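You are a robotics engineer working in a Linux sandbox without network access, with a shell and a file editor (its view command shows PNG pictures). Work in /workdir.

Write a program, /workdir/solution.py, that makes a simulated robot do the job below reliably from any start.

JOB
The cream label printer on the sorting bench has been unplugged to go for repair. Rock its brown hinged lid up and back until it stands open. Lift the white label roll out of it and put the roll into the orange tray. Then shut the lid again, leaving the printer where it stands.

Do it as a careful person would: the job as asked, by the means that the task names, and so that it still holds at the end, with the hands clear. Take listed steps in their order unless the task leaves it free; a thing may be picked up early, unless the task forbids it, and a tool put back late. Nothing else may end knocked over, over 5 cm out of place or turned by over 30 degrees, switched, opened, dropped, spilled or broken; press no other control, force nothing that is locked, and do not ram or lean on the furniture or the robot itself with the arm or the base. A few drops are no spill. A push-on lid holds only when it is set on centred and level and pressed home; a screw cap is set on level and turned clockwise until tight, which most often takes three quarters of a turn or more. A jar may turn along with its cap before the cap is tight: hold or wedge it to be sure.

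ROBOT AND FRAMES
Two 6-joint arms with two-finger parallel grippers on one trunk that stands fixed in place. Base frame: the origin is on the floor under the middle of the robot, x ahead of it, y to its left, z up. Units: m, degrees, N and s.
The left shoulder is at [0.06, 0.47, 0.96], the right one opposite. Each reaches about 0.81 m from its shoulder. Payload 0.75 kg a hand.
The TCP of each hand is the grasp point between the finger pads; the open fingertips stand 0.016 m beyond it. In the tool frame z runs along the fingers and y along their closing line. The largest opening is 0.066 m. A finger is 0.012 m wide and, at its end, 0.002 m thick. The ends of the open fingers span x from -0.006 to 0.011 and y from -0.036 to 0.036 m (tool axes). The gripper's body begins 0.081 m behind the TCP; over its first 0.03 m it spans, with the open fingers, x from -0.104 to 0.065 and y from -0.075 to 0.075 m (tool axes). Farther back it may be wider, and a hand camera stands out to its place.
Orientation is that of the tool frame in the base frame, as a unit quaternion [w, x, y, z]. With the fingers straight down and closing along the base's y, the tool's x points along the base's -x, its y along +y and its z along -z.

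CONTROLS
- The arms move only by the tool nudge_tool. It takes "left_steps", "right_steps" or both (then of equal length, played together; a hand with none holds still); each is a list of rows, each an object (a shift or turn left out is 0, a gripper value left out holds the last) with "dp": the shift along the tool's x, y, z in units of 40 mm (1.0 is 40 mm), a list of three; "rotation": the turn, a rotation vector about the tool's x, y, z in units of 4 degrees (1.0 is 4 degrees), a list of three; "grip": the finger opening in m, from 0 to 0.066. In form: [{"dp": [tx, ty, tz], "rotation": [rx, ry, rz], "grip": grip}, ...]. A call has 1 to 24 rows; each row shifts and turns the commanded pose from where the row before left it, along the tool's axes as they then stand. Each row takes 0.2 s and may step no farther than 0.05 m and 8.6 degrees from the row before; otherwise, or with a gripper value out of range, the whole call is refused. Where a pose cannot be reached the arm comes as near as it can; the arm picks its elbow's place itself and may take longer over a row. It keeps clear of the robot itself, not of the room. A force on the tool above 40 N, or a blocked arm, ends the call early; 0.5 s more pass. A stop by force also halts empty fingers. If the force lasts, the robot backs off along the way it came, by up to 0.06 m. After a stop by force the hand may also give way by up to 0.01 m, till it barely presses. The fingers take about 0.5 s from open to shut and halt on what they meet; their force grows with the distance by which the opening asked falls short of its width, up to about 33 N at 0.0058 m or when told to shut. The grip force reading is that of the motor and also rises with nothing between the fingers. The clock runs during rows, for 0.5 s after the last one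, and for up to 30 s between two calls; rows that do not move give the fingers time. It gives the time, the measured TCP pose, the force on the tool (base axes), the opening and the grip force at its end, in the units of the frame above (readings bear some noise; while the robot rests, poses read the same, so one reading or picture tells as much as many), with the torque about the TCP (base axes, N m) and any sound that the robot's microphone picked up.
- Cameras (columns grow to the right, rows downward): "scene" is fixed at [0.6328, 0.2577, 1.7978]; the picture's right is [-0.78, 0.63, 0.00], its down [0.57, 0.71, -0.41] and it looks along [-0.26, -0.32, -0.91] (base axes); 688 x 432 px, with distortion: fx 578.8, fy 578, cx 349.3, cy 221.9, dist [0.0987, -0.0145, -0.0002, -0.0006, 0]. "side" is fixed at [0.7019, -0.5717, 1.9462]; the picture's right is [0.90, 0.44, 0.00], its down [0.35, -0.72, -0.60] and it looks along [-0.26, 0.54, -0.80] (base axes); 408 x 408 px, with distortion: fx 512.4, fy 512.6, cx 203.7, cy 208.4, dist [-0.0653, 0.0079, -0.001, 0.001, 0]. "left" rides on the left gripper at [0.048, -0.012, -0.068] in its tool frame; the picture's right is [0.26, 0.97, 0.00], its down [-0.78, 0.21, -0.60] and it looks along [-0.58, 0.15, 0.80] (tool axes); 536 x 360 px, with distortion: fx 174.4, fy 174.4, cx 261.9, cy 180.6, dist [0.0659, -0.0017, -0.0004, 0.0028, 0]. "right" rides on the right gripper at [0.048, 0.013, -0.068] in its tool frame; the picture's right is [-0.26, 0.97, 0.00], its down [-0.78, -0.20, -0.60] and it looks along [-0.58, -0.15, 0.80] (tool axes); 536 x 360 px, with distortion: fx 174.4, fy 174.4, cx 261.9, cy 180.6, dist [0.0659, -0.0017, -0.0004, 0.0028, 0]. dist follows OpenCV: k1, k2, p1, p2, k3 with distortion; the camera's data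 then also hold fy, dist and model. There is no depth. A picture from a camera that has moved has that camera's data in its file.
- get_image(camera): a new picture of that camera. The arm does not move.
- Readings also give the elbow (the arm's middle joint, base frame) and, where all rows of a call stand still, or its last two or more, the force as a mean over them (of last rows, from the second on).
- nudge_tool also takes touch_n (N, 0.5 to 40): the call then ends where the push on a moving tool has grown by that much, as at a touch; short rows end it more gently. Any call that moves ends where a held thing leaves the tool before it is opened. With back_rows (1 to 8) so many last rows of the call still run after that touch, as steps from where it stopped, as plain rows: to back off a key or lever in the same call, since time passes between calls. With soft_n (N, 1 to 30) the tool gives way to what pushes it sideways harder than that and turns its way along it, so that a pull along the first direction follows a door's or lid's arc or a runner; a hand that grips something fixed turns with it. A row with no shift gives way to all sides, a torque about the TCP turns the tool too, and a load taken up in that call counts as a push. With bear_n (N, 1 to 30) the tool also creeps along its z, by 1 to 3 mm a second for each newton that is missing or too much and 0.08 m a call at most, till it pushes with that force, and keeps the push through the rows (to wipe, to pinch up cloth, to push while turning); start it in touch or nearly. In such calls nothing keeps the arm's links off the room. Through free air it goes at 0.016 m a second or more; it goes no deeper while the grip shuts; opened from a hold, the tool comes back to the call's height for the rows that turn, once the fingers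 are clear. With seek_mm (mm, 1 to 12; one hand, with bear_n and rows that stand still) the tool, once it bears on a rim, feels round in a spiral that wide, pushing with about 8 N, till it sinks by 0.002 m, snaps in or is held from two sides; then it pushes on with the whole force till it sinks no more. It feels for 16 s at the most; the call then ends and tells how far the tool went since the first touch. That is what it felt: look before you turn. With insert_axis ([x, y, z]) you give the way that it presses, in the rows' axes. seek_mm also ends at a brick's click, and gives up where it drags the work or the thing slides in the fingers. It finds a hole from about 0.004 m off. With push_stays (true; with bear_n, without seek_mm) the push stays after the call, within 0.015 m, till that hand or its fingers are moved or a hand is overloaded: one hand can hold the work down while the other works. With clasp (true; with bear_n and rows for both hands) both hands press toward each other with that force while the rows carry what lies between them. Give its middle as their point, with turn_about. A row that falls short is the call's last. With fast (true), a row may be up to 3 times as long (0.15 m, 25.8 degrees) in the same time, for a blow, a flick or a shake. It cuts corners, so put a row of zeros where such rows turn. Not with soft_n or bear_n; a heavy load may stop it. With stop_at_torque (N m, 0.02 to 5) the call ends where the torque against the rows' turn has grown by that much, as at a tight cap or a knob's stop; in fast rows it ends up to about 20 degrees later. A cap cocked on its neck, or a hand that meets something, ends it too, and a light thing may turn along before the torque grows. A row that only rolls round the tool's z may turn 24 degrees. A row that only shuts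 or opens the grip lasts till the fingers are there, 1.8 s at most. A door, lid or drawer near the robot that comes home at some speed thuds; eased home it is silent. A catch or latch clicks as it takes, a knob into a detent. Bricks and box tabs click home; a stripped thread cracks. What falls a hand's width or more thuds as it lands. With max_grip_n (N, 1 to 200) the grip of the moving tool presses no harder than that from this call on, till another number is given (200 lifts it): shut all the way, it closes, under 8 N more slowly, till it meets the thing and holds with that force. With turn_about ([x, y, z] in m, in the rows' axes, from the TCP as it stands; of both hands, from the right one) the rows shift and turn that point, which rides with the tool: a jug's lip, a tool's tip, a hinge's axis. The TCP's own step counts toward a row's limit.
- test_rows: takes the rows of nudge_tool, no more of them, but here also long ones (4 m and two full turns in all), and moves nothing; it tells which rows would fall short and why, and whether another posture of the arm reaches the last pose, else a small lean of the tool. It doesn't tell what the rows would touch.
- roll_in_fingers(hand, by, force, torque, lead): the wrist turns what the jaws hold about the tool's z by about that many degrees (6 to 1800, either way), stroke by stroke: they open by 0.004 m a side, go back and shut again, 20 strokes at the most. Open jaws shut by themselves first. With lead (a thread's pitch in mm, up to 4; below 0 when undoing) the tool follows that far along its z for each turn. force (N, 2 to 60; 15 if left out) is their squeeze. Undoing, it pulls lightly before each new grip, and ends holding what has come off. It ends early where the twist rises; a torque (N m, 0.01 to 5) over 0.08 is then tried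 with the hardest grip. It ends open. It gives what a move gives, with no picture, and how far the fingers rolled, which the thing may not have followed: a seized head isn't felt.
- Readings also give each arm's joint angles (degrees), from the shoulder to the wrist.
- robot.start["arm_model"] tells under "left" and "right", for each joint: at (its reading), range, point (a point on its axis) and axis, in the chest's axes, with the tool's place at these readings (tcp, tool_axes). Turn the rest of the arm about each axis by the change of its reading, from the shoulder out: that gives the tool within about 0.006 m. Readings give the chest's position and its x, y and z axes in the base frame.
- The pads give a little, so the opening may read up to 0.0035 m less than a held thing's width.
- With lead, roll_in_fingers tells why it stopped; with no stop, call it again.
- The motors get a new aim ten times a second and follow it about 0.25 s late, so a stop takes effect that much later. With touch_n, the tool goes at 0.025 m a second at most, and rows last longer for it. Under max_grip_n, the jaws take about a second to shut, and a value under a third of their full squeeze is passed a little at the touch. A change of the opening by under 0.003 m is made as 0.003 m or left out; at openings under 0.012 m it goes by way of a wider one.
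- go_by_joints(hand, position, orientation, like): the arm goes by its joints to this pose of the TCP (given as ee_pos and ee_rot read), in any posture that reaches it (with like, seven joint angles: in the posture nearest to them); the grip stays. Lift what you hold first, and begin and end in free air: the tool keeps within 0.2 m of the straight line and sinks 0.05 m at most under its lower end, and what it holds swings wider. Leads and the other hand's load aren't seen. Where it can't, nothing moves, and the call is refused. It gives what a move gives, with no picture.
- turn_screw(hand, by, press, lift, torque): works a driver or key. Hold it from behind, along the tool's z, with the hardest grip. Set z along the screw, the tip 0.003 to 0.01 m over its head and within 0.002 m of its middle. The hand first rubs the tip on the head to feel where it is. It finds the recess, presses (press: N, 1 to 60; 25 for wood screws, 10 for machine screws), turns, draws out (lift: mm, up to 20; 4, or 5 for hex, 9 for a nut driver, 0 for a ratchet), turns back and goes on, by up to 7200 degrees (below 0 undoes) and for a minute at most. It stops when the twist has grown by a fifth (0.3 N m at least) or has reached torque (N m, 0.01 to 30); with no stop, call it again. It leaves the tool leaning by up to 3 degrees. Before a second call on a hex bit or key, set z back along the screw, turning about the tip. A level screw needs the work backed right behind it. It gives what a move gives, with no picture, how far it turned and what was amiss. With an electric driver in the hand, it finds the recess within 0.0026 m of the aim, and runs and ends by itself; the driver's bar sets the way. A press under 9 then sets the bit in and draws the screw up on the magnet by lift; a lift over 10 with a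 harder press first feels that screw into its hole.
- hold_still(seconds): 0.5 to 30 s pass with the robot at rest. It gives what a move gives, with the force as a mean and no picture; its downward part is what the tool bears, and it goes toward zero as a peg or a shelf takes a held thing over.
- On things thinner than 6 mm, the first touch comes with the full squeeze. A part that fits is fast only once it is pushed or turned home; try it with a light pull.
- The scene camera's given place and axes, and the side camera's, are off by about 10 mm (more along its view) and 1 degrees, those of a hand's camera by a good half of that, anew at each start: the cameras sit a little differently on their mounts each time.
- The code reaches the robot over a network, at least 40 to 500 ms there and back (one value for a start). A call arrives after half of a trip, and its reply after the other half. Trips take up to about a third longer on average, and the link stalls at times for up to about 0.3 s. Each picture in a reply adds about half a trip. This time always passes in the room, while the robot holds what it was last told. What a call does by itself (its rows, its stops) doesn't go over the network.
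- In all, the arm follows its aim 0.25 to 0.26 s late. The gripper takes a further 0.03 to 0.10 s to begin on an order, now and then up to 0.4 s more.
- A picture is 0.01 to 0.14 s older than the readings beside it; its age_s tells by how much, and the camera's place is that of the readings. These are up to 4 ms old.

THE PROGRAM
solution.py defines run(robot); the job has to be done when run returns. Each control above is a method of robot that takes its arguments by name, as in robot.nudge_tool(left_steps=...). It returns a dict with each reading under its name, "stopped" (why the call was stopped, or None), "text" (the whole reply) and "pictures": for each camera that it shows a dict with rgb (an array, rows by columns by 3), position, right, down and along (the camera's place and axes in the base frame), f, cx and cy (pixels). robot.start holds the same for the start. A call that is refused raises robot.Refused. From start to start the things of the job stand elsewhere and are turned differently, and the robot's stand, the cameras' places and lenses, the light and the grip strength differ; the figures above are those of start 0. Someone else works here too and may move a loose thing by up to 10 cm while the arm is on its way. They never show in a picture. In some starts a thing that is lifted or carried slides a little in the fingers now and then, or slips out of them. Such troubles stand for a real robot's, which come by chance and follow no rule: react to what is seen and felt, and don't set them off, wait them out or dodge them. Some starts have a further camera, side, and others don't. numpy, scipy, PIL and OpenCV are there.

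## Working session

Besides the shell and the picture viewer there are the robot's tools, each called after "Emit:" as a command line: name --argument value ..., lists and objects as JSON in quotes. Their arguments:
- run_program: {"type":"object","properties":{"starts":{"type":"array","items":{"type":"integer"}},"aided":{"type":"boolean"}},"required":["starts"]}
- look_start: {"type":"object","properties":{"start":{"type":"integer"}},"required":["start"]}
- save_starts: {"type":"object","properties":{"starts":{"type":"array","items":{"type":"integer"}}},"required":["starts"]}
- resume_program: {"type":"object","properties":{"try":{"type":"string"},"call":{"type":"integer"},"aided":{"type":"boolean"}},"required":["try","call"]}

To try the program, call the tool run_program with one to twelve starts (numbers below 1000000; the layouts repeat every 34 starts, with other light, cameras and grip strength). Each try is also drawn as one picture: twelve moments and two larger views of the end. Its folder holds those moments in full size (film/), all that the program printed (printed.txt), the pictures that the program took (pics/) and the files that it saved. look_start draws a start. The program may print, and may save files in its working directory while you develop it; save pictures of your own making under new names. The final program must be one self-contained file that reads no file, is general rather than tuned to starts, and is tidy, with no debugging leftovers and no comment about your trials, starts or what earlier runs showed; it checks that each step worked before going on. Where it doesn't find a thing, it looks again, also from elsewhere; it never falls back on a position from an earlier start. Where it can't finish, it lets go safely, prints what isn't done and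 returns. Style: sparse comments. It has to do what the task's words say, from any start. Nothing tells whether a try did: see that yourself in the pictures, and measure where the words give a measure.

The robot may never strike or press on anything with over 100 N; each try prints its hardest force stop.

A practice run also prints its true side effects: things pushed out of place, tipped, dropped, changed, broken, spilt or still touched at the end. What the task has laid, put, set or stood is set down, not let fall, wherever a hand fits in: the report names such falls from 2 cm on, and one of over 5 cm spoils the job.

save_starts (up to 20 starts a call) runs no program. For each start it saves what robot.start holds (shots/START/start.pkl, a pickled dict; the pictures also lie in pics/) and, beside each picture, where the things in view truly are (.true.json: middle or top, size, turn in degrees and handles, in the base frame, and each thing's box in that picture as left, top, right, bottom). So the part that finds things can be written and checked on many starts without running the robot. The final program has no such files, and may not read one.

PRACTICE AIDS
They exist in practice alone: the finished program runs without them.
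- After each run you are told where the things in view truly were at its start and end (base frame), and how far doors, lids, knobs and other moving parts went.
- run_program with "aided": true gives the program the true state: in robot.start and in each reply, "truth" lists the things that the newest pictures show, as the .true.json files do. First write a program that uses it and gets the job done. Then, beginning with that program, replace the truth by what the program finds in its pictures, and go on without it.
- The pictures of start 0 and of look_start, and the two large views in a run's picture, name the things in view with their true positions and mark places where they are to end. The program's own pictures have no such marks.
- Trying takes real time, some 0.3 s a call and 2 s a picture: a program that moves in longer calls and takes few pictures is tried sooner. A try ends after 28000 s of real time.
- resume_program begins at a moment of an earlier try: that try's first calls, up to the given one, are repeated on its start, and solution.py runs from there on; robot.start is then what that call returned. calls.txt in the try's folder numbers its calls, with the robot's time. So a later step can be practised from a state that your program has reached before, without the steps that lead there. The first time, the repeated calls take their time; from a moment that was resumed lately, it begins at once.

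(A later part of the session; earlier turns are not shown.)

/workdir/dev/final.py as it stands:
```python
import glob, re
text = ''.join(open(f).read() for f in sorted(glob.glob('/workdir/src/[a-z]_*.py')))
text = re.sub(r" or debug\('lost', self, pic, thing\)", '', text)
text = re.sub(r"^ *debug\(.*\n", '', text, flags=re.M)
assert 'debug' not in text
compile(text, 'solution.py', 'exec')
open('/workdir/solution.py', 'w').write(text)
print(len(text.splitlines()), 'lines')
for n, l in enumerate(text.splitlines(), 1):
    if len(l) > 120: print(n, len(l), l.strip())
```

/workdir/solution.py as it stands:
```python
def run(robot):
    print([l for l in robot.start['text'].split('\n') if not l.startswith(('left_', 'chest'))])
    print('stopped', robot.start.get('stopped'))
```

Emit:
resume_program --try "028_start2026" --call 39

```text
start 2026: the program ran to its end; ended at 65 s after 0 calls; force stops 1, the hardest at 40 N; side effects: label roll is still touched; picture: runs/039_start2026/film.png
truly, at the start (base frame, m): printer lid middle [0.562, 0.02, 0.981], turned to -0.0 degrees (shut 0.0, open 95.0); lost property tray middle [0.428, 0.248, 0.875], turned -72.0 degrees; printer switch middle [0.483, 0.065, 0.954], turned to -0.0 degrees (shut 0.0, open 18.0); label dial middle [0.462, 0.053, 0.901], turned to 0.0 degrees (shut 0.0, open 180.0); print button middle [0.484, -0.025, 0.954], slid to -0.0 (shut 0.0, open 0.004); label printer middle [0.508, 0.02, 0.905], turned -90.0 degrees
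truly, at the end (base frame, m): printer lid middle [0.65, 0.02, 1.007], turned to 95.0 degrees (shut 0.0, open 95.0); label roll middle [0.569, 0.018, 0.989], turned -91.0 degrees; lost property tray middle [0.428, 0.248, 0.875], turned -72.0 degrees; printer switch middle [0.485, 0.066, 0.954], turned to -0.0 degrees (shut 0.0, open 18.0); label printer middle [0.508, 0.021, 0.905], turned -91.0 degrees; label dial middle [0.463, 0.055, 0.901], turned to 0.0 degrees (shut 0.0, open 180.0); label printer cord middle [0.703, 0.043, 0.867]; label printer plug middle [0.726, 0.12, 0.881], turned 87.0 degrees; peg jaw middle [0.664, -0.156, 0.869], turned to -0.0 degrees (shut 0.0, open 14.0); clothes peg middle [0.66, -0.164, 0.869], turned -180.0 degrees; peg jaw middle [0.664, -0.176, 0.869], turned to -0.0 degrees (shut 0.0, open 14.0); clothes peg middle [0.66, -0.184, 0.869], turned -180.0 degrees; peg tub middle [0.68, -0.19, 0.885], turned -90.0 degrees; peg jaw middle [0.664, -0.196, 0.869], turned to -0.0 degrees (shut 0.0, open 14.0); clothes peg middle [0.66, -0.204, 0.869], turned -180.0 degrees; peg jaw middle [0.664, -0.216, 0.869], turned to -0.0 degrees (shut 0.0, open 14.0)
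truly, parts that move: printer lid turns from 0 (shut) to 95 (open) degrees: -0 at the start, -0 to 95 on the way, 95 at the end; printer switch turns from 0 (shut) to 18 (open) degrees: -0 at the start, -0 to -0 on the way, -0 at the end; label dial turns from 0 (shut) to 180 (open) degrees: 0 at the start, 0 to 0 on the way, 0 at the end; print button slides from 0 (shut) to 4 (open) mm: -0 at the start, -0 to -0 on the way, -0 at the end; peg jaw turns from 0 (shut) to 14 (open) degrees: -0 at the start, -0 to -0 on the way, -0 at the end; tester button slides from 0 (shut) to 4 (open) mm: -0 at the start, -0 to -0 on the way, -0 at the end; peg jaw turns from 0 (shut) to 14 (open) degrees: -0 at the start, -0 to -0 on the way, -0 at the end; peg jaw turns from 0 (shut) to 14 (open) degrees: -0 at the start, -0 to -0 on the way, -0 at the end
['clock: 64.5', 'right_ee_pos: [0.3005, -0.4697, 1.1585]', 'right_ee_rot: [-0.004, 0.002, 1.0, 0.001]', 'right_wrist_force: [-0.2, 0.3, 0.1]', 'right_torque: [0.01, -0.03, 0.01]', 'right_grip_width: 0.066', 'right_grasp_force: 0.1', 'right_joint angles: [-0.1, -19.1, 0.0, 90.6, 0.1, 109.1, 0.1]', 'right_elbow: [0.0182, -0.47, 1.263]', "left joints allow a turn about the tool's z of: [230.0, -110.0]", 'stops so far: 1, the hardest at 40 N', 'stopped in row 2 (left hand): the force on the tool passed its limit at 40 N (the readings are from after the stop); the commanded pose is now the measured one']
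stopped stopped in row 2 (left hand): the force on the tool passed its limit at 40 N (the readings are from after the stop); the commanded pose is now the measured one
```

```bash
cd /workdir && cat > dev/probe.py <<'EOF'
def run(robot):
    print([l for l in robot.start['text'].split('\n') if not l.startswith(('right_', 'chest'))])
    for c in ('side', 'scene', 'left'):
        robot.get_image(camera=c)
EOF
cp dev/probe.py solution.py
```

```text
(no output)
```

Emit:
resume_program --try "028_start2026" --call 38

```text
start 2026: the program ran to its end; ended at 64 s after 3 calls; force stops 0; side effects: label roll is still touched; picture: runs/040_start2026/film.png
truly, at the start (base frame, m): printer lid middle [0.562, 0.02, 0.981], turned to -0.0 degrees (shut 0.0, open 95.0); lost property tray middle [0.428, 0.248, 0.875], turned -72.0 degrees; printer switch middle [0.483, 0.065, 0.954], turned to -0.0 degrees (shut 0.0, open 18.0); label dial middle [0.462, 0.053, 0.901], turned to 0.0 degrees (shut 0.0, open 180.0); print button middle [0.484, -0.025, 0.954], slid to -0.0 (shut 0.0, open 0.004); label printer middle [0.508, 0.02, 0.905], turned -90.0 degrees
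truly, at the end (base frame, m): printer lid middle [0.65, 0.02, 1.007], turned to 95.0 degrees (shut 0.0, open 95.0); label roll middle [0.569, 0.018, 0.984], turned -90.0 degrees; lost property tray middle [0.428, 0.248, 0.875], turned -72.0 degrees; print button middle [0.484, -0.024, 0.954], slid to -0.0 (shut 0.0, open 0.004); label printer middle [0.508, 0.021, 0.905], turned -91.0 degrees; label printer cord middle [0.703, 0.043, 0.867]; label printer plug middle [0.726, 0.12, 0.881], turned 87.0 degrees; peg jaw middle [0.664, -0.156, 0.869], turned to -0.0 degrees (shut 0.0, open 14.0); clothes peg middle [0.66, -0.164, 0.869], turned -180.0 degrees; peg jaw middle [0.664, -0.176, 0.869], turned to -0.0 degrees (shut 0.0, open 14.0); clothes peg middle [0.66, -0.184, 0.869], turned -180.0 degrees; peg jaw middle [0.664, -0.196, 0.869], turned to -0.0 degrees (shut 0.0, open 14.0); peg tub middle [0.68, -0.19, 0.885], turned -90.0 degrees; clothes peg middle [0.66, -0.204, 0.869], turned -180.0 degrees; peg jaw middle [0.664, -0.216, 0.869], turned to -0.0 degrees (shut 0.0, open 14.0); clothes peg middle [0.66, -0.224, 0.869], turned -180.0 degrees
truly, parts that move: printer lid turns from 0 (shut) to 95 (open) degrees: -0 at the start, -0 to 95 on the way, 95 at the end; printer switch turns from 0 (shut) to 18 (open) degrees: -0 at the start, -0 to -0 on the way, -0 at the end; label dial turns from 0 (shut) to 180 (open) degrees: 0 at the start, 0 to 0 on the way, 0 at the end; print button slides from 0 (shut) to 4 (open) mm: -0 at the start, -0 to -0 on the way, -0 at the end; peg jaw turns from 0 (shut) to 14 (open) degrees: -0 at the start, -0 to -0 on the way, -0 at the end; tester button slides from 0 (shut) to 4 (open) mm: -0 at the start, -0 to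 -0 on the way, -0 at the end; peg jaw turns from 0 (shut) to 14 (open) degrees: -0 at the start, -0 to -0 on the way, -0 at the end; peg jaw turns from 0 (shut) to 14 (open) degrees: -0 at the start, -0 to -0 on the way, -0 at the end
['clock: 63.3', 'left_ee_pos: [0.5534, 0.0091, 1.0138]', 'left_ee_rot: [0.476, 0.047, 0.878, 0.017]', 'left_wrist_force: [-0.5, 2.0, -11.0]', 'left_torque: [-0.25, -0.1, -0.24]', 'left_grip_width: 0.0594', 'left_grasp_force: 33.3', 'left_joint angles: [54.5, 47.8, 0.0, 41.1, -50.4, 60.8, 61.8]', 'left_elbow: [0.212, 0.256, 1.117]', "left joints allow a turn about the tool's z of: [230.0, -110.0]"]
```

```bash
cd /workdir && python - <<'EOF'
for d in ['028_start2024','029_start2024','028_start2030','029_start2030']:
    rows=[l.split() for l in open(f'runs/{d}/calls.txt')]
    t=[0]+[float(r[1]) for r in rows]
    print(d, ' '.join(f"{r[0]}{r[3][0] if r[3][:2]!='go' else 'J'}:{t[i+1]-t[i]:.1f}" for i,r in enumerate(rows) if r[3]!='get_image'))
EOF
python - <<'EOF'
from PIL import Image
a=Image.open('/workdir/runs/028_start2024/film.png').crop((0,0,1280,600)); b=Image.open('/workdir/runs/028_start2030/film.png').crop((0,0,1280,600))
c=Image.new('RGB',(1280,1200)); c.paste(a,(0,0)); c.paste(b,(0,600)); c.save('/workdir/pics/two_films.png')
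EOF
```

```text
028_start2024 1J:5.6 3n:2.5 4J:3.5 6n:2.6 8n:2.1 10n:2.2 12n:4.3 14n:2.8 15n:2.8 17n:3.3 19n:3.7 21n:3.7 23n:2.7 24J:3.6 27n:4.0 29n:2.2 31n:2.0 33n:2.7 35n:2.5 38n:5.7 39n:1.3 40n:2.2 41n:3.1 42J:1.5 45n:4.0 47n:2.2 49n:2.3 51n:2.6 53n:2.5 56n:5.7 57n:1.2 58n:5.7 59n:2.3 61n:1.5 63n:2.5 64n:2.0 65n:1.0 66n:2.2 67n:2.6 68J:1.2 71J:2.1 73n:2.6 74J:3.4 75J:1.4 77n:2.3 79n:2.4 81n:4.6 83n:5.7 85n:4.2 87n:4.3 89n:2.2 91n:2.8 93n:3.1 95n:3.5 97n:3.7 99J:3.1
029_start2024 1J:5.0 3n:2.5 4J:3.4 6n:2.4 8n:2.1 10n:2.0 12n:5.7 14n:2.8 15n:2.8 17n:3.3 19n:3.8 21n:3.4 23n:2.5 24J:3.6 27n:3.9 29n:2.2 31n:2.0 33n:2.6 35n:2.3 38n:5.2 39n:1.2 40n:5.7 41n:2.4 43n:1.5 45n:2.4 46n:1.7 47n:1.1 48n:2.0 49n:2.6 50J:1.2 53J:2.1 55n:2.5 56J:3.3 57J:1.4 59n:2.5 61n:2.3 63n:4.5 65n:4.5 67n:5.6 69n:4.1 71n:2.2 73n:2.5 75n:2.9 77n:3.3 79n:3.5 81J:2.9
028_start2030 1J:6.4 3n:2.3 4J:2.8 6n:2.4 8n:1.9 10n:2.0 12n:3.2 14n:2.3 15n:2.7 17n:2.8 19n:2.9 21n:3.5 23n:2.3 24J:3.7 27n:3.7 29n:2.0 31n:1.9 33n:2.7 35n:2.4 38n:2.6 39n:1.6 40n:2.0 41n:1.6 42J:1.3 45n:3.7 47n:1.9 49n:1.7 51n:2.7 53n:2.2 56n:2.7 57n:5.5 58n:2.0 60n:2.2 61n:1.2 62n:0.8 63n:1.2 64n:2.4 65J:1.1 68J:1.8 70n:2.1 71J:3.0 72J:1.2 74n:2.4 76n:2.3 78n:4.4 80n:4.1 82n:4.0 84n:4.1 86n:2.4 88n:2.4 90n:3.5 92J:2.6
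029_start2030 1J:6.2 3n:2.2 4J:2.8 6n:2.1 8n:1.9 10n:1.7 12n:2.7 14n:2.2 15n:2.6 17n:2.8 19n:2.7 21n:3.3 23n:2.2 24J:3.7 27n:3.7 29n:1.9 31n:1.7 33n:2.4 35n:2.2 38n:2.9 39n:5.5 40n:3.6 42n:2.4 43n:1.2 44n:0.8 45n:1.4 46n:2.6 47J:1.1 50J:2.0 52n:2.1 53J:3.0 54J:1.2 56n:2.4 58n:2.2 60n:4.5 62n:3.8 64n:3.8 66n:3.9 68n:2.0 70n:2.4 72n:3.3 74J:2.6
```

View /workdir/pics/two_films.png

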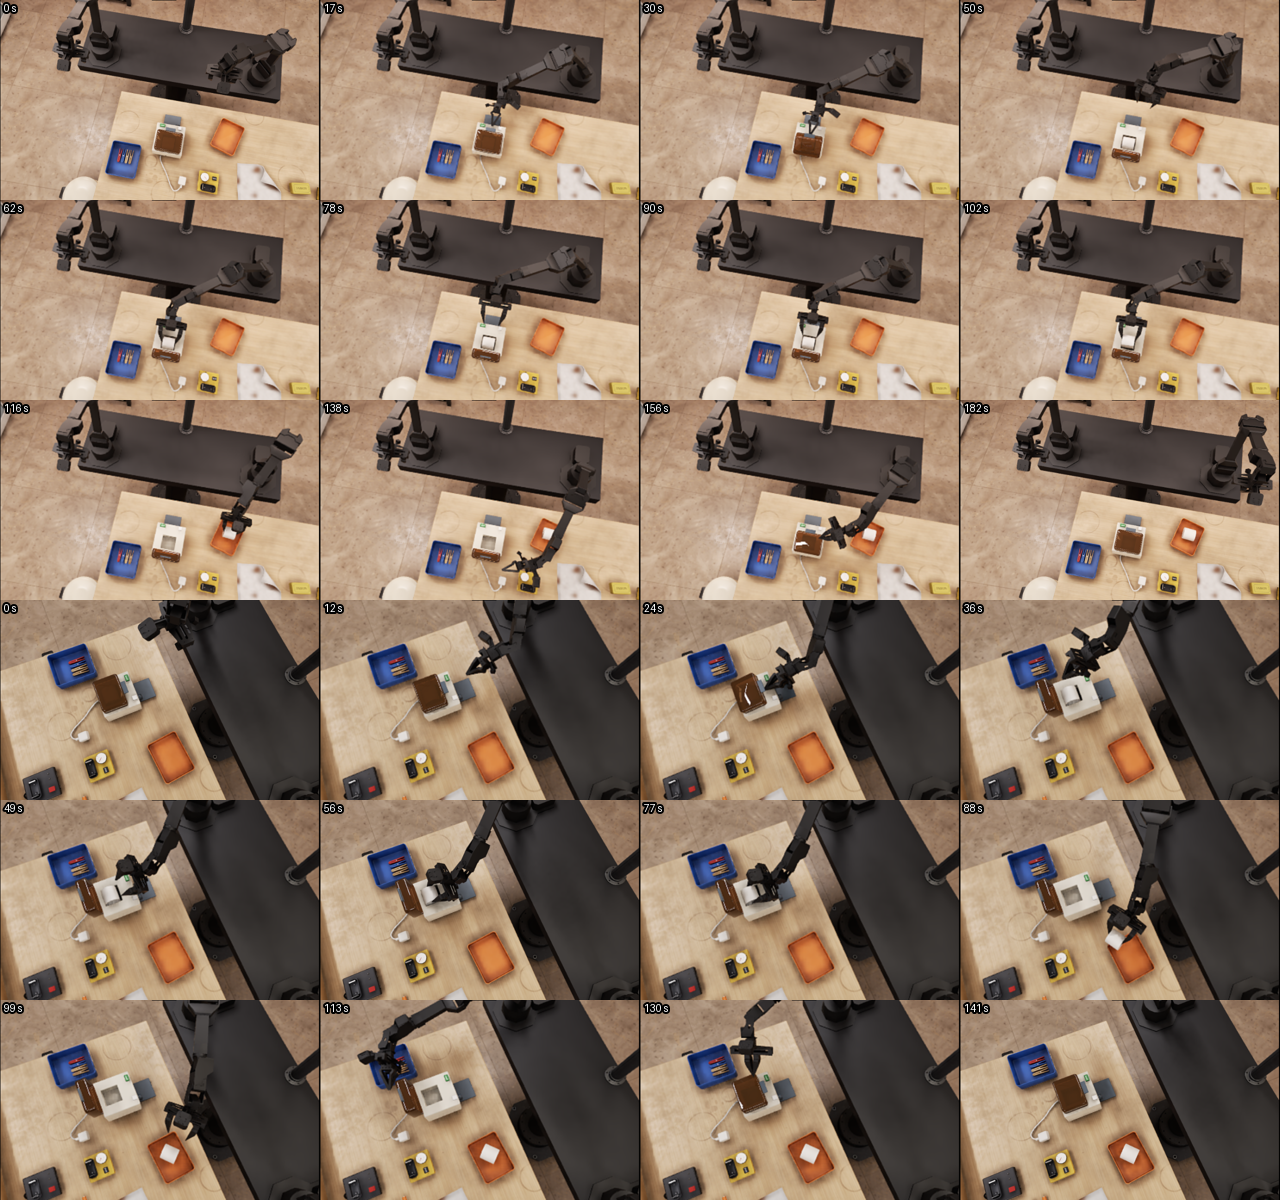

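```bash
cd /workdir && cat > dev/probe.py <<'EOF'
def run(robot):
    print([l for l in robot.start['text'].split('\n') if not l.startswith(('chest',)) and not any(w in l for w in ('elbow', 'rot', 'torque', 'joint'))])
EOF
cp dev/probe.py solution.py
```

```text
(no output)
```

Emit:
resume_program --try "028_start2024" --call 38

```text
start 2024: the program ran to its end; ended at 71 s after 0 calls; force stops 0; side effects: label roll was let fall 3 cm into its place; picture: runs/041_start2024/film.png
truly, at the start (base frame, m): printer lid middle [0.562, 0.02, 0.981], turned to -0.0 degrees (shut 0.0, open 95.0); lost property tray middle [0.46, 0.322, 0.875], turned 163.0 degrees; printer switch middle [0.483, 0.065, 0.954], turned to -0.0 degrees (shut 0.0, open 18.0); label dial middle [0.462, 0.053, 0.901], turned to 0.0 degrees (shut 0.0, open 180.0); print button middle [0.484, -0.025, 0.954], slid to -0.0 (shut 0.0, open 0.004); label printer middle [0.508, 0.02, 0.905], turned -90.0 degrees
truly, at the end (base frame, m): printer lid middle [0.65, 0.02, 1.007], turned to 95.0 degrees (shut 0.0, open 95.0); label roll middle [0.568, 0.02, 0.949], turned -90.0 degrees; lost property tray middle [0.46, 0.322, 0.875], turned 163.0 degrees; print button middle [0.484, -0.024, 0.954], slid to -0.0 (shut 0.0, open 0.004); printer switch middle [0.484, 0.066, 0.954], turned to -0.0 degrees (shut 0.0, open 18.0); label printer middle [0.508, 0.021, 0.905], turned -91.0 degrees; label printer cord middle [0.703, 0.043, 0.867]; label printer plug middle [0.726, 0.12, 0.881], turned 87.0 degrees; peg jaw middle [0.664, -0.156, 0.869], turned to -0.0 degrees (shut 0.0, open 14.0); clothes peg middle [0.66, -0.164, 0.869], turned -180.0 degrees; peg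 jaw middle [0.664, -0.176, 0.869], turned to -0.0 degrees (shut 0.0, open 14.0); clothes peg middle [0.66, -0.184, 0.869], turned -180.0 degrees; peg jaw middle [0.664, -0.196, 0.869], turned to -0.0 degrees (shut 0.0, open 14.0); peg tub middle [0.68, -0.19, 0.885], turned -90.0 degrees; clothes peg middle [0.66, -0.204, 0.869], turned -180.0 degrees; peg jaw middle [0.664, -0.216, 0.869], turned to -0.0 degrees (shut 0.0, open 14.0)
truly, parts that move: printer lid turns from 0 (shut) to 95 (open) degrees: -0 at the start, -0 to 95 on the way, 95 at the end; printer switch turns from 0 (shut) to 18 (open) degrees: -0 at the start, -0 to -0 on the way, -0 at the end; label dial turns from 0 (shut) to 180 (open) degrees: 0 at the start, 0 to 0 on the way, 0 at the end; print button slides from 0 (shut) to 4 (open) mm: -0 at the start, -0 to -0 on the way, -0 at the end; peg jaw turns from 0 (shut) to 14 (open) degrees: -0 at the start, -0 to -0 on the way, -0 at the end; peg jaw turns from 0 (shut) to 14 (open) degrees: -0 at the start, -0 to -0 on the way, -0 at the end; tester button slides from 0 (shut) to 4 (open) mm: -0 at the start, -0 to -0 on the way, -0 at the end; peg jaw turns from 0 (shut) to 14 (open) degrees: -0 at the start, -0 to -0 on the way, -0 at the end
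['clock: 71.1', 'left_ee_pos: [0.5591, 0.0206, 1.0144]', 'left_wrist_force: [9.0, -10.8, -3.1]', 'left_grip_width: 0.0602', 'left_grasp_force: 0.1', 'right_ee_pos: [0.3004, -0.4702, 1.1581]', 'right_wrist_force: [0.5, -0.6, 0.7]', 'right_grip_width: 0.066', 'right_grasp_force: 0.1']
```

Emit:
resume_program --try "028_start2030" --call 38

```text
start 2030: the program ran to its end; ended at 59 s after 0 calls; force stops 0; side effects: label roll was let fall 4 cm into its place; picture: runs/042_start2030/film.png
truly, at the start (base frame, m): printer lid middle [0.562, -0.18, 0.981], turned to -0.0 degrees (shut 0.0, open 95.0); lost property tray middle [0.437, 0.126, 0.875], turned 96.0 degrees; print button middle [0.484, -0.225, 0.954], slid to -0.0 (shut 0.0, open 0.004); printer switch middle [0.483, -0.135, 0.954], turned to -0.0 degrees (shut 0.0, open 18.0); label dial middle [0.462, -0.147, 0.901], turned to 0.0 degrees (shut 0.0, open 180.0); label printer middle [0.508, -0.18, 0.905], turned -90.0 degrees
truly, at the end (base frame, m): printer lid middle [0.649, -0.18, 1.007], turned to 95.0 degrees (shut 0.0, open 95.0); label roll middle [0.57, -0.181, 0.989], turned -90.0 degrees; lost property tray middle [0.437, 0.126, 0.875], turned 96.0 degrees; print button middle [0.484, -0.225, 0.954], slid to -0.0 (shut 0.0, open 0.004); printer switch middle [0.484, -0.135, 0.954], turned to -0.0 degrees (shut 0.0, open 18.0); label printer middle [0.508, -0.18, 0.905], turned -90.0 degrees; label dial middle [0.462, -0.147, 0.901], turned to 0.0 degrees (shut 0.0, open 180.0); label printer cord middle [0.703, -0.157, 0.867]; label printer plug middle [0.726, -0.08, 0.881], turned 87.0 degrees; peg jaw middle [0.664, -0.356, 0.869], turned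 to -0.0 degrees (shut 0.0, open 14.0); clothes peg middle [0.66, -0.364, 0.869], turned -180.0 degrees; peg jaw middle [0.664, -0.376, 0.869], turned to -0.0 degrees (shut 0.0, open 14.0); clothes peg middle [0.66, -0.384, 0.869], turned -180.0 degrees; peg tub middle [0.68, -0.39, 0.885], turned -90.0 degrees; peg jaw middle [0.664, -0.396, 0.869], turned to -0.0 degrees (shut 0.0, open 14.0); clothes peg middle [0.66, -0.404, 0.869], turned -180.0 degrees
truly, parts that move: printer lid turns from 0 (shut) to 95 (open) degrees: -0 at the start, -0 to 95 on the way, 95 at the end; print button slides from 0 (shut) to 4 (open) mm: -0 at the start, -0 to -0 on the way, -0 at the end; printer switch turns from 0 (shut) to 18 (open) degrees: -0 at the start, -0 to -0 on the way, -0 at the end; label dial turns from 0 (shut) to 180 (open) degrees: 0 at the start, 0 to 0 on the way, 0 at the end; peg jaw turns from 0 (shut) to 14 (open) degrees: -0 at the start, -0 to -0 on the way, -0 at the end; peg jaw turns from 0 (shut) to 14 (open) degrees: -0 at the start, -0 to -0 on the way, -0 at the end; peg jaw turns from 0 (shut) to 14 (open) degrees: -0 at the start, -0 to -0 on the way, -0 at the end; peg jaw turns from 0 (shut) to 14 (open) degrees: -0 at the start, -0 to -0 on the way, -0 at the end
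['clock: 59.2', 'left_ee_pos: [0.3007, 0.47, 1.1929]', 'left_wrist_force: [-1.0, -0.1, 0.0]', 'left_grip_width: 0.0661', 'left_grasp_force: 0.2', 'right_ee_pos: [0.564, -0.1891, 1.0109]', 'right_wrist_force: [1.2, -0.6, -9.8]', 'right_grip_width: 0.0592', 'right_grasp_force: 33.7']
```

```bash
cd /workdir && python dev/final.py && cmp solution.py solution_r025.txt && cmp solution.py runs/028_start2033/solution.py && echo identical && grep -n "#" solution.py | cut -c1-140 && sed -n 1,40p solution.py && grep -nE "open\(|pickle|truth|debug|import " solution.py
```

```text
1603 lines
identical
27:# ---------------------------------------------------------------- geometry
107:# ---------------------------------------------------------------- shapes
109:# Printer frame: middle of the body's top, x towards the hinge. Tray frame: middle of its underside.
133:# Boxes to keep clear of; those round the button and the switch have room to spare.
179:# ---------------------------------------------------------------- vision
183:# How many pixels far a fit seeks its edges, round by round.
340:        # The tray's rim is lighter than its walls, so only the fall in colour tells its outer edge.
434:# ---------------------------------------------------------------- arms
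708:# ---------------------------------------------------------------- what is where
867:            # The roll's underside fades into its shadow.
932:            # From so near, a millimetre of error in the shapes makes several pixels.
1024:# ---------------------------------------------------------------- the job
1082:    # Getting about
1120:    # Looking
1190:    # The lid
1214:            # Spreading the fingers between the body and the tab frees the catch without tipping the printer.
1273:    # Taking the roll
1413:    # Placing the roll
1566:    # The whole
"""Opens the label printer, moves its roll into the orange tray and shuts the lid again.

Poses come from fitting the outlines of simple solid models to the pictures. One Gaussian estimate holds the
things' poses together with the errors of the arms' joints and of the cameras, so each picture also calibrates.
Hand poses are those of the middle of the fingertips, in the base frame; angles are in radians.
"""
import cv2
import numpy as np
from scipy.ndimage import map_coordinates
from scipy.spatial import ConvexHull, KDTree, QhullError
from scipy.spatial.transform import Rotation

MM = 0.001
DEG = np.pi / 180
X, Y, Z = np.eye(3)
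HANDS = ('left', 'right')


class Setback(Exception):
    """A step went otherwise than planned and has to be begun again."""


class Unfinished(Exception):
    """The job can't be carried on."""


# ---------------------------------------------------------------- geometry

def unit(v):
    return v / (np.linalg.norm(v, axis=-1, keepdims=True) + 1e-12)


def turn(vector):
    return cv2.Rodrigues(np.asarray(vector, float))[0]


def turn_between(a, b):
    """Rotation vector, in a's axes, that takes orientation a to b."""
    return Rotation.from_matrix(a.T @ b).as_rotvec()

7:import cv2
8:import numpy as np
9:from scipy.ndimage import map_coordinates
10:from scipy.spatial import ConvexHull, KDTree, QhullError
11:from scipy.spatial.transform import Rotation
```

Emit:
run_program --starts '[51234,77777,123457,250001,314159,420013,555555,611113,700009,808081,900017,987654]'

```text
start 51234: the program ran to its end; ended at 128 s after 79 calls; force stops 0; side effects: none; picture: runs/043_start51234/film.png
truly, at the start (base frame, m): printer lid middle [0.562, 0.02, 0.981], turned to -0.0 degrees (shut 0.0, open 95.0); lost property tray middle [0.469, 0.315, 0.875], turned -82.0 degrees; printer switch middle [0.483, 0.065, 0.954], turned to -0.0 degrees (shut 0.0, open 18.0); label dial middle [0.462, 0.053, 0.901], turned to 0.0 degrees (shut 0.0, open 180.0); print button middle [0.484, -0.025, 0.954], slid to -0.0 (shut 0.0, open 0.004); label printer middle [0.508, 0.02, 0.905], turned -90.0 degrees
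truly, at the end (base frame, m): printer lid middle [0.562, 0.02, 0.981], turned to -0.0 degrees (shut 0.0, open 95.0); label roll middle [0.481, 0.315, 0.894], turned -81.0 degrees; lost property tray middle [0.469, 0.315, 0.875], turned -82.0 degrees
truly, parts that move: printer lid turns from 0 (shut) to 95 (open) degrees: -0 at the start, -0 to 94.7 on the way, -0 at the end; printer switch turns from 0 (shut) to 18 (open) degrees: -0 at the start, -0 to -0 on the way, -0 at the end; label dial turns from 0 (shut) to 180 (open) degrees: 0 at the start, 0 to 0 on the way, 0 at the end; print button slides from 0 (shut) to 4 (open) mm: -0 at the start, -0 to -0 on the way, -0 at the end; peg jaw turns from 0 (shut) to 14 (open) degrees: -0 at the start, -0 to -0 on the way, -0 at the end; tester button slides from 0 (shut) to 4 (open) mm: -0 at the start, -0 to -0 on the way, -0 at the end; peg jaw turns from 0 (shut) to 14 (open) degrees: -0 at the start, -0 to -0 on the way, -0 at the end; peg jaw turns from 0 (shut) to 14 (open) degrees: -0 at the start, -0 to -0 on the way, -0 at the end

start 77777: the program ran to its end; ended at 129 s after 77 calls; force stops 0; side effects: none; picture: runs/043_start77777/film.png
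truly, at the start (base frame, m): printer lid middle [0.562, -0.08, 0.981], turned to -0.0 degrees (shut 0.0, open 95.0); lost property tray middle [0.432, 0.231, 0.875], turned 36.0 degrees; print button middle [0.484, -0.125, 0.954], slid to -0.0 (shut 0.0, open 0.004); printer switch middle [0.483, -0.035, 0.954], turned to -0.0 degrees (shut 0.0, open 18.0); label dial middle [0.462, -0.047, 0.901], turned to 0.0 degrees (shut 0.0, open 180.0); label printer middle [0.508, -0.08, 0.905], turned -90.0 degrees
truly, at the end (base frame, m): printer lid middle [0.562, -0.08, 0.981], turned to -0.0 degrees (shut 0.0, open 95.0); label roll middle [0.412, 0.224, 0.894], turned -29.0 degrees; lost property tray middle [0.432, 0.231, 0.875], turned 36.0 degrees
truly, parts that move: printer lid turns from 0 (shut) to 95 (open) degrees: -0 at the start, -0 to 95 on the way, -0 at the end; print button slides from 0 (shut) to 4 (open) mm: -0 at the start, -0 to -0 on the way, -0 at the end; printer switch turns from 0 (shut) to 18 (open) degrees: -0 at the start, -0 to -0 on the way, -0 at the end; label dial turns from 0 (shut) to 180 (open) degrees: 0 at the start, 0 to 0 on the way, 0 at the end; peg jaw turns from 0 (shut) to 14 (open) degrees: -0 at the start, -0 to -0 on the way, -0 at the end; peg jaw turns from 0 (shut) to 14 (open) degrees: -0 at the start, -0 to -0 on the way, -0 at the end; peg jaw turns from 0 (shut) to 14 (open) degrees: -0 at the start, -0 to -0 on the way, -0 at the end; peg jaw turns from 0 (shut) to 14 (open) degrees: -0 at the start, -0 to -0 on the way, -0 at the end

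start 123457: the program ran to its end; ended at 124 s after 78 calls; force stops 0; side effects: none; picture: runs/043_start123457/film.png
truly, at the start (base frame, m): printer lid middle [0.562, -0.08, 0.981], turned to -0.0 degrees (shut 0.0, open 95.0); lost property tray middle [0.51, 0.137, 0.875], turned 170.0 degrees; print button middle [0.484, -0.125, 0.954], slid to -0.0 (shut 0.0, open 0.004); printer switch middle [0.483, -0.035, 0.954], turned to -0.0 degrees (shut 0.0, open 18.0); label dial middle [0.462, -0.047, 0.901], turned to 0.0 degrees (shut 0.0, open 180.0); label printer middle [0.508, -0.08, 0.905], turned -90.0 degrees
truly, at the end (base frame, m): printer lid middle [0.562, -0.08, 0.981], turned to -0.0 degrees (shut 0.0, open 95.0); label roll middle [0.49, 0.143, 0.894], turned -52.0 degrees; lost property tray middle [0.51, 0.137, 0.875], turned 170.0 degrees
truly, parts that move: printer lid turns from 0 (shut) to 95 (open) degrees: -0 at the start, -0 to 95 on the way, -0 at the end; print button slides from 0 (shut) to 4 (open) mm: -0 at the start, -0 to -0 on the way, -0 at the end; printer switch turns from 0 (shut) to 18 (open) degrees: -0 at the start, -0 to -0 on the way, -0 at the end; label dial turns from 0 (shut) to 180 (open) degrees: 0 at the start, 0 to 0 on the way, 0 at the end; peg jaw turns from 0 (shut) to 14 (open) degrees: -0 at the start, -0 to -0 on the way, -0 at the end; peg jaw turns from 0 (shut) to 14 (open) degrees: -0 at the start, -0 to -0 on the way, -0 at the end; peg jaw turns from 0 (shut) to 14 (open) degrees: -0 at the start, -0 to -0 on the way, -0 at the end; peg jaw turns from 0 (shut) to 14 (open) degrees: -0 at the start, -0 to -0 on the way, -0 at the end

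start 250001: the program ran to its end; ended at 122 s after 77 calls; force stops 0; side effects: none; picture: runs/043_start250001/film.png
truly, at the start (base frame, m): printer lid middle [0.562, 0.02, 0.981], turned to -0.0 degrees (shut 0.0, open 95.0); lost property tray middle [0.438, 0.24, 0.875], turned -143.0 degrees; printer switch middle [0.483, 0.065, 0.954], turned to -0.0 degrees (shut 0.0, open 18.0); print button middle [0.484, -0.025, 0.954], slid to -0.0 (shut 0.0, open 0.004); label dial middle [0.462, 0.053, 0.901], turned to 0.0 degrees (shut 0.0, open 180.0); label printer middle [0.508, 0.02, 0.905], turned -90.0 degrees
truly, at the end (base frame, m): printer lid middle [0.563, 0.021, 0.981], turned to -0.0 degrees (shut 0.0, open 95.0); label roll middle [0.423, 0.227, 0.894], turned -61.0 degrees; lost property tray middle [0.438, 0.24, 0.875], turned -143.0 degrees
truly, parts that move: printer lid turns from 0 (shut) to 95 (open) degrees: -0 at the start, -0 to 95 on the way, -0 at the end; printer switch turns from 0 (shut) to 18 (open) degrees: -0 at the start, -0 to -0 on the way, -0 at the end; print button slides from 0 (shut) to 4 (open) mm: -0 at the start, -0 to -0 on the way, -0 at the end; label dial turns from 0 (shut) to 180 (open) degrees: 0 at the start, 0 to 0 on the way, 0 at the end; peg jaw turns from 0 (shut) to 14 (open) degrees: -0 at the start, -0 to -0 on the way, -0 at the end; peg jaw turns from 0 (shut) to 14 (open) degrees: -0 at the start, -0 to -0 on the way, -0 at the end; tester button slides from 0 (shut) to 4 (open) mm: -0 at the start, -0 to -0 on the way, -0 at the end; peg jaw turns from 0 (shut) to 14 (open) degrees: -0 at the start, -0 to -0 on the way, -0 at the end

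start 314159: the program ran to its end; ended at 122 s after 80 calls; force stops 0; side effects: none; picture: runs/043_start314159/film.png
truly, at the start (base frame, m): printer lid middle [0.562, 0.02, 0.981], turned to -0.0 degrees (shut 0.0, open 95.0); lost property tray middle [0.438, 0.24, 0.875], turned -143.0 degrees; printer switch middle [0.483, 0.065, 0.954], turned to -0.0 degrees (shut 0.0, open 18.0); label dial middle [0.462, 0.053, 0.901], turned to 0.0 degrees (shut 0.0, open 180.0); print button middle [0.484, -0.025, 0.954], slid to -0.0 (shut 0.0, open 0.004); label printer middle [0.508, 0.02, 0.905], turned -90.0 degrees
truly, at the end (base frame, m): printer lid middle [0.562, 0.02, 0.981], turned to -0.0 degrees (shut 0.0, open 95.0); label roll middle [0.423, 0.226, 0.894], turned -62.0 degrees; lost property tray middle [0.438, 0.24, 0.875], turned -143.0 degrees
truly, parts that move: printer lid turns from 0 (shut) to 95 (open) degrees: -0 at the start, -0 to 95 on the way, -0 at the end; printer switch turns from 0 (shut) to 18 (open) degrees: -0 at the start, -0 to -0 on the way, -0 at the end; label dial turns from 0 (shut) to 180 (open) degrees: 0 at the start, 0 to 0 on the way, 0 at the end; print button slides from 0 (shut) to 4 (open) mm: -0 at the start, -0 to -0 on the way, -0 at the end; peg jaw turns from 0 (shut) to 14 (open) degrees: -0 at the start, -0 to -0 on the way, -0 at the end; tester button slides from 0 (shut) to 4 (open) mm: -0 at the start, -0 to -0 on the way, -0 at the end; peg jaw turns from 0 (shut) to 14 (open) degrees: -0 at the start, -0 to -0 on the way, -0 at the end; peg jaw turns from 0 (shut) to 14 (open) degrees: -0 at the start, -0 to -0 on the way, -0 at the end

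start 420013: the program ran to its end; ended at 131 s after 77 calls; force stops 0; side effects: none; picture: runs/043_start420013/film.png
truly, at the start (base frame, m): printer lid middle [0.562, 0.02, 0.981], turned to -0.0 degrees (shut 0.0, open 95.0); lost property tray middle [0.457, 0.317, 0.875], turned -170.0 degrees; printer switch middle [0.483, 0.065, 0.954], turned to -0.0 degrees (shut 0.0, open 18.0); label dial middle [0.462, 0.053, 0.901], turned to 0.0 degrees (shut 0.0, open 180.0); print button middle [0.484, -0.025, 0.954], slid to -0.0 (shut 0.0, open 0.004); label printer middle [0.508, 0.02, 0.905], turned -90.0 degrees
truly, at the end (base frame, m): printer lid middle [0.564, 0.022, 0.981], turned to -0.0 degrees (shut 0.0, open 95.0); label roll middle [0.439, 0.312, 0.893], turned -83.0 degrees; lost property tray middle [0.457, 0.317, 0.875], turned -170.0 degrees
truly, parts that move: printer lid turns from 0 (shut) to 95 (open) degrees: -0 at the start, -0 to 95 on the way, -0 at the end; printer switch turns from 0 (shut) to 18 (open) degrees: -0 at the start, -0 to -0 on the way, -0 at the end; label dial turns from 0 (shut) to 180 (open) degrees: 0 at the start, 0 to 0 on the way, 0 at the end; print button slides from 0 (shut) to 4 (open) mm: -0 at the start, -0 to -0 on the way, -0 at the end; peg jaw turns from 0 (shut) to 14 (open) degrees: -0 at the start, -0 to -0 on the way, -0 at the end; tester button slides from 0 (shut) to 4 (open) mm: -0 at the start, -0 to -0 on the way, -0 at the end; peg jaw turns from 0 (shut) to 14 (open) degrees: -0 at the start, -0 to -0 on the way, -0 at the end; peg jaw turns from 0 (shut) to 14 (open) degrees: -0 at the start, -0 to -0 on the way, -0 at the end

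start 555555: the program ran to its end; ended at 132 s after 77 calls; force stops 0; side effects: none; picture: runs/043_start555555/film.png
truly, at the start (base frame, m): printer lid middle [0.562, 0.02, 0.981], turned to -0.0 degrees (shut 0.0, open 95.0); lost property tray middle [0.549, 0.233, 0.875], turned 65.0 degrees; printer switch middle [0.483, 0.065, 0.954], turned to -0.0 degrees (shut 0.0, open 18.0); print button middle [0.484, -0.025, 0.954], slid to -0.0 (shut 0.0, open 0.004); label dial middle [0.462, 0.053, 0.901], turned to 0.0 degrees (shut 0.0, open 180.0); label printer middle [0.508, 0.02, 0.905], turned -90.0 degrees
truly, at the end (base frame, m): printer lid middle [0.562, 0.02, 0.981], turned to -0.0 degrees (shut 0.0, open 95.0); label roll middle [0.539, 0.218, 0.894], turned -101.0 degrees; lost property tray middle [0.549, 0.233, 0.875], turned 65.0 degrees
truly, parts that move: printer lid turns from 0 (shut) to 95 (open) degrees: -0 at the start, -0 to 95 on the way, -0 at the end; printer switch turns from 0 (shut) to 18 (open) degrees: -0 at the start, -0 to -0 on the way, -0 at the end; print button slides from 0 (shut) to 4 (open) mm: -0 at the start, -0 to -0 on the way, -0 at the end; label dial turns from 0 (shut) to 180 (open) degrees: 0 at the start, 0 to 0 on the way, 0 at the end; peg jaw turns from 0 (shut) to 14 (open) degrees: -0 at the start, -0 to -0 on the way, -0 at the end; tester button slides from 0 (shut) to 4 (open) mm: -0 at the start, -0 to -0 on the way, -0 at the end; peg jaw turns from 0 (shut) to 14 (open) degrees: -0 at the start, -0 to -0 on the way, -0 at the end; peg jaw turns from 0 (shut) to 14 (open) degrees: -0 at the start, -0 to -0 on the way, -0 at the end

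start 611113: the program ran to its end; ended at 141 s after 93 calls; force stops 0; side effects: none; picture: runs/043_start611113/film.png
truly, at the start (base frame, m): printer lid middle [0.562, -0.18, 0.981], turned to -0.0 degrees (shut 0.0, open 95.0); lost property tray middle [0.435, 0.109, 0.875], turned 136.0 degrees; print button middle [0.484, -0.225, 0.954], slid to -0.0 (shut 0.0, open 0.004); printer switch middle [0.483, -0.135, 0.954], turned to -0.0 degrees (shut 0.0, open 18.0); label dial middle [0.462, -0.147, 0.901], turned to 0.0 degrees (shut 0.0, open 180.0); label printer middle [0.508, -0.18, 0.905], turned -90.0 degrees
truly, at the end (base frame, m): printer lid middle [0.562, -0.18, 0.981], turned to -0.0 degrees (shut 0.0, open 95.0); label roll middle [0.436, 0.11, 0.893], turned -48.0 degrees; lost property tray middle [0.435, 0.109, 0.875], turned 136.0 degrees; print button middle [0.484, -0.225, 0.954], slid to -0.0 (shut 0.0, open 0.004); printer switch middle [0.484, -0.135, 0.954], turned to -0.0 degrees (shut 0.0, open 18.0)
truly, parts that move: printer lid turns from 0 (shut) to 95 (open) degrees: -0 at the start, -0 to 95 on the way, -0 at the end; print button slides from 0 (shut) to 4 (open) mm: -0 at the start, -0 to -0 on the way, -0 at the end; printer switch turns from 0 (shut) to 18 (open) degrees: -0 at the start, -0 to -0 on the way, -0 at the end; label dial turns from 0 (shut) to 180 (open) degrees: 0 at the start, 0 to 0 on the way, 0 at the end; peg jaw turns from 0 (shut) to 14 (open) degrees: -0 at the start, -0 to -0 on the way, -0 at the end; peg jaw turns from 0 (shut) to 14 (open) degrees: -0 at the start, -0 to -0 on the way, -0 at the end; peg jaw turns from 0 (shut) to 14 (open) degrees: -0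 at the start, -0 to -0 on the way, -0 at the end; peg jaw turns from 0 (shut) to 14 (open) degrees: -0 at the start, -0 to -0 on the way, -0 at the end

start 700009: the program ran to its end; ended at 126 s after 76 calls; force stops 0; side effects: none; picture: runs/043_start700009/film.png
truly, at the start (base frame, m): printer lid middle [0.562, 0.02, 0.981], turned to -0.0 degrees (shut 0.0, open 95.0); lost property tray middle [0.444, 0.295, 0.875], turned 79.0 degrees; printer switch middle [0.483, 0.065, 0.954], turned to -0.0 degrees (shut 0.0, open 18.0); label dial middle [0.462, 0.053, 0.901], turned to 0.0 degrees (shut 0.0, open 180.0); print button middle [0.484, -0.025, 0.954], slid to -0.0 (shut 0.0, open 0.004); label printer middle [0.508, 0.02, 0.905], turned -90.0 degrees
truly, at the end (base frame, m): printer lid middle [0.562, 0.02, 0.981], turned to -0.0 degrees (shut 0.0, open 95.0); label roll middle [0.451, 0.313, 0.894], turned -99.0 degrees; lost property tray middle [0.445, 0.295, 0.875], turned 79.0 degrees
truly, parts that move: printer lid turns from 0 (shut) to 95 (open) degrees: -0 at the start, -0 to 95 on the way, -0 at the end; printer switch turns from 0 (shut) to 18 (open) degrees: -0 at the start, -0 to -0 on the way, -0 at the end; label dial turns from 0 (shut) to 180 (open) degrees: 0 at the start, 0 to 0 on the way, 0 at the end; print button slides from 0 (shut) to 4 (open) mm: -0 at the start, -0 to -0 on the way, -0 at the end; peg jaw turns from 0 (shut) to 14 (open) degrees: -0 at the start, -0 to -0 on the way, -0 at the end; peg jaw turns from 0 (shut) to 14 (open) degrees: -0 at the start, -0 to -0 on the way, -0 at the end; tester button slides from 0 (shut) to 4 (open) mm: -0 at the start, -0 to -0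 on the way, -0 at the end; peg jaw turns from 0 (shut) to 14 (open) degrees: -0 at the start, -0 to -0 on the way, -0 at the end

start 808081: the program ran to its end; ended at 140 s after 76 calls; force stops 0; side effects: none; picture: runs/043_start808081/film.png
truly, at the start (base frame, m): printer lid middle [0.562, -0.08, 0.981], turned to -0.0 degrees (shut 0.0, open 95.0); lost property tray middle [0.51, 0.137, 0.875], turned 170.0 degrees; print button middle [0.484, -0.125, 0.954], slid to -0.0 (shut 0.0, open 0.004); printer switch middle [0.483, -0.035, 0.954], turned to -0.0 degrees (shut 0.0, open 18.0); label dial middle [0.462, -0.047, 0.901], turned to 0.0 degrees (shut 0.0, open 180.0); label printer middle [0.508, -0.08, 0.905], turned -90.0 degrees
truly, at the end (base frame, m): printer lid middle [0.562, -0.08, 0.981], turned to -0.0 degrees (shut 0.0, open 95.0); label roll middle [0.469, 0.127, 0.894], turned -52.0 degrees; lost property tray middle [0.51, 0.137, 0.875], turned 170.0 degrees
truly, parts that move: printer lid turns from 0 (shut) to 95 (open) degrees: -0 at the start, -0 to 95 on the way, -0 at the end; print button slides from 0 (shut) to 4 (open) mm: -0 at the start, -0 to -0 on the way, -0 at the end; printer switch turns from 0 (shut) to 18 (open) degrees: -0 at the start, -0 to -0 on the way, -0 at the end; label dial turns from 0 (shut) to 180 (open) degrees: 0 at the start, 0 to 0 on the way, 0 at the end; peg jaw turns from 0 (shut) to 14 (open) degrees: -0 at the start, -0 to -0 on the way, -0 at the end; peg jaw turns from 0 (shut) to 14 (open) degrees: -0 at the start, -0 to -0 on the way, -0 at the end; peg jaw turns from 0 (shut) to 14 (open) degrees: -0 at the start, -0 to -0 on the way, -0 at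 the end; peg jaw turns from 0 (shut) to 14 (open) degrees: -0 at the start, -0 to -0 on the way, -0 at the end

start 900017: the program ran to its end; ended at 126 s after 78 calls; force stops 0; side effects: none; picture: runs/043_start900017/film.png
truly, at the start (base frame, m): printer lid middle [0.562, -0.08, 0.981], turned to -0.0 degrees (shut 0.0, open 95.0); lost property tray middle [0.51, 0.137, 0.875], turned 170.0 degrees; print button middle [0.484, -0.125, 0.954], slid to -0.0 (shut 0.0, open 0.004); printer switch middle [0.483, -0.035, 0.954], turned to -0.0 degrees (shut 0.0, open 18.0); label dial middle [0.462, -0.047, 0.901], turned to 0.0 degrees (shut 0.0, open 180.0); label printer middle [0.508, -0.08, 0.905], turned -90.0 degrees
truly, at the end (base frame, m): printer lid middle [0.562, -0.08, 0.981], turned to -0.0 degrees (shut 0.0, open 95.0); label roll middle [0.47, 0.128, 0.894], turned -52.0 degrees; lost property tray middle [0.51, 0.137, 0.875], turned 170.0 degrees
truly, parts that move: printer lid turns from 0 (shut) to 95 (open) degrees: -0 at the start, -0 to 95 on the way, -0 at the end; print button slides from 0 (shut) to 4 (open) mm: -0 at the start, -0 to -0 on the way, -0 at the end; printer switch turns from 0 (shut) to 18 (open) degrees: -0 at the start, -0 to -0 on the way, -0 at the end; label dial turns from 0 (shut) to 180 (open) degrees: 0 at the start, 0 to 0 on the way, 0 at the end; peg jaw turns from 0 (shut) to 14 (open) degrees: -0 at the start, -0 to -0 on the way, -0 at the end; peg jaw turns from 0 (shut) to 14 (open) degrees: -0 at the start, -0 to -0 on the way, -0 at the end; peg jaw turns from 0 (shut) to 14 (open) degrees: -0 at the start, -0 to -0 on the way, -0 at the end; peg jaw turns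 from 0 (shut) to 14 (open) degrees: -0 at the start, -0 to -0 on the way, -0 at the end

start 987654: the program ran to its end; ended at 148 s after 78 calls; force stops 0; side effects: none; picture: runs/043_start987654/film.png
truly, at the start (base frame, m): printer lid middle [0.562, 0.02, 0.981], turned to -0.0 degrees (shut 0.0, open 95.0); lost property tray middle [0.456, 0.279, 0.875], turned 105.0 degrees; printer switch middle [0.483, 0.065, 0.954], turned to -0.0 degrees (shut 0.0, open 18.0); label dial middle [0.462, 0.053, 0.901], turned to 0.0 degrees (shut 0.0, open 180.0); print button middle [0.484, -0.025, 0.954], slid to -0.0 (shut 0.0, open 0.004); label printer middle [0.508, 0.02, 0.905], turned -90.0 degrees
truly, at the end (base frame, m): printer lid middle [0.562, 0.02, 0.981], turned to -0.0 degrees (shut 0.0, open 95.0); label roll middle [0.471, 0.282, 0.894], turned -84.0 degrees; lost property tray middle [0.456, 0.279, 0.875], turned 105.0 degrees
truly, parts that move: printer lid turns from 0 (shut) to 95 (open) degrees: -0 at the start, -0 to 95 on the way, -0 at the end; printer switch turns from 0 (shut) to 18 (open) degrees: -0 at the start, -0 to -0 on the way, -0 at the end; label dial turns from 0 (shut) to 180 (open) degrees: 0 at the start, 0 to 0 on the way, 0 at the end; print button slides from 0 (shut) to 4 (open) mm: -0 at the start, -0 to -0 on the way, -0 at the end; peg jaw turns from 0 (shut) to 14 (open) degrees: -0 at the start, -0 to -0 on the way, -0 at the end; tester button slides from 0 (shut) to 4 (open) mm: -0 at the start, -0 to -0 on the way, -0 at the end; peg jaw turns from 0 (shut) to 14 (open) degrees: -0 at the start, -0 to -0 on the way, -0 at the end; peg jaw turns from 0 (shut) to 14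 (open) degrees: -0 at the start, -0 to -0 on the way, -0 at the end
```

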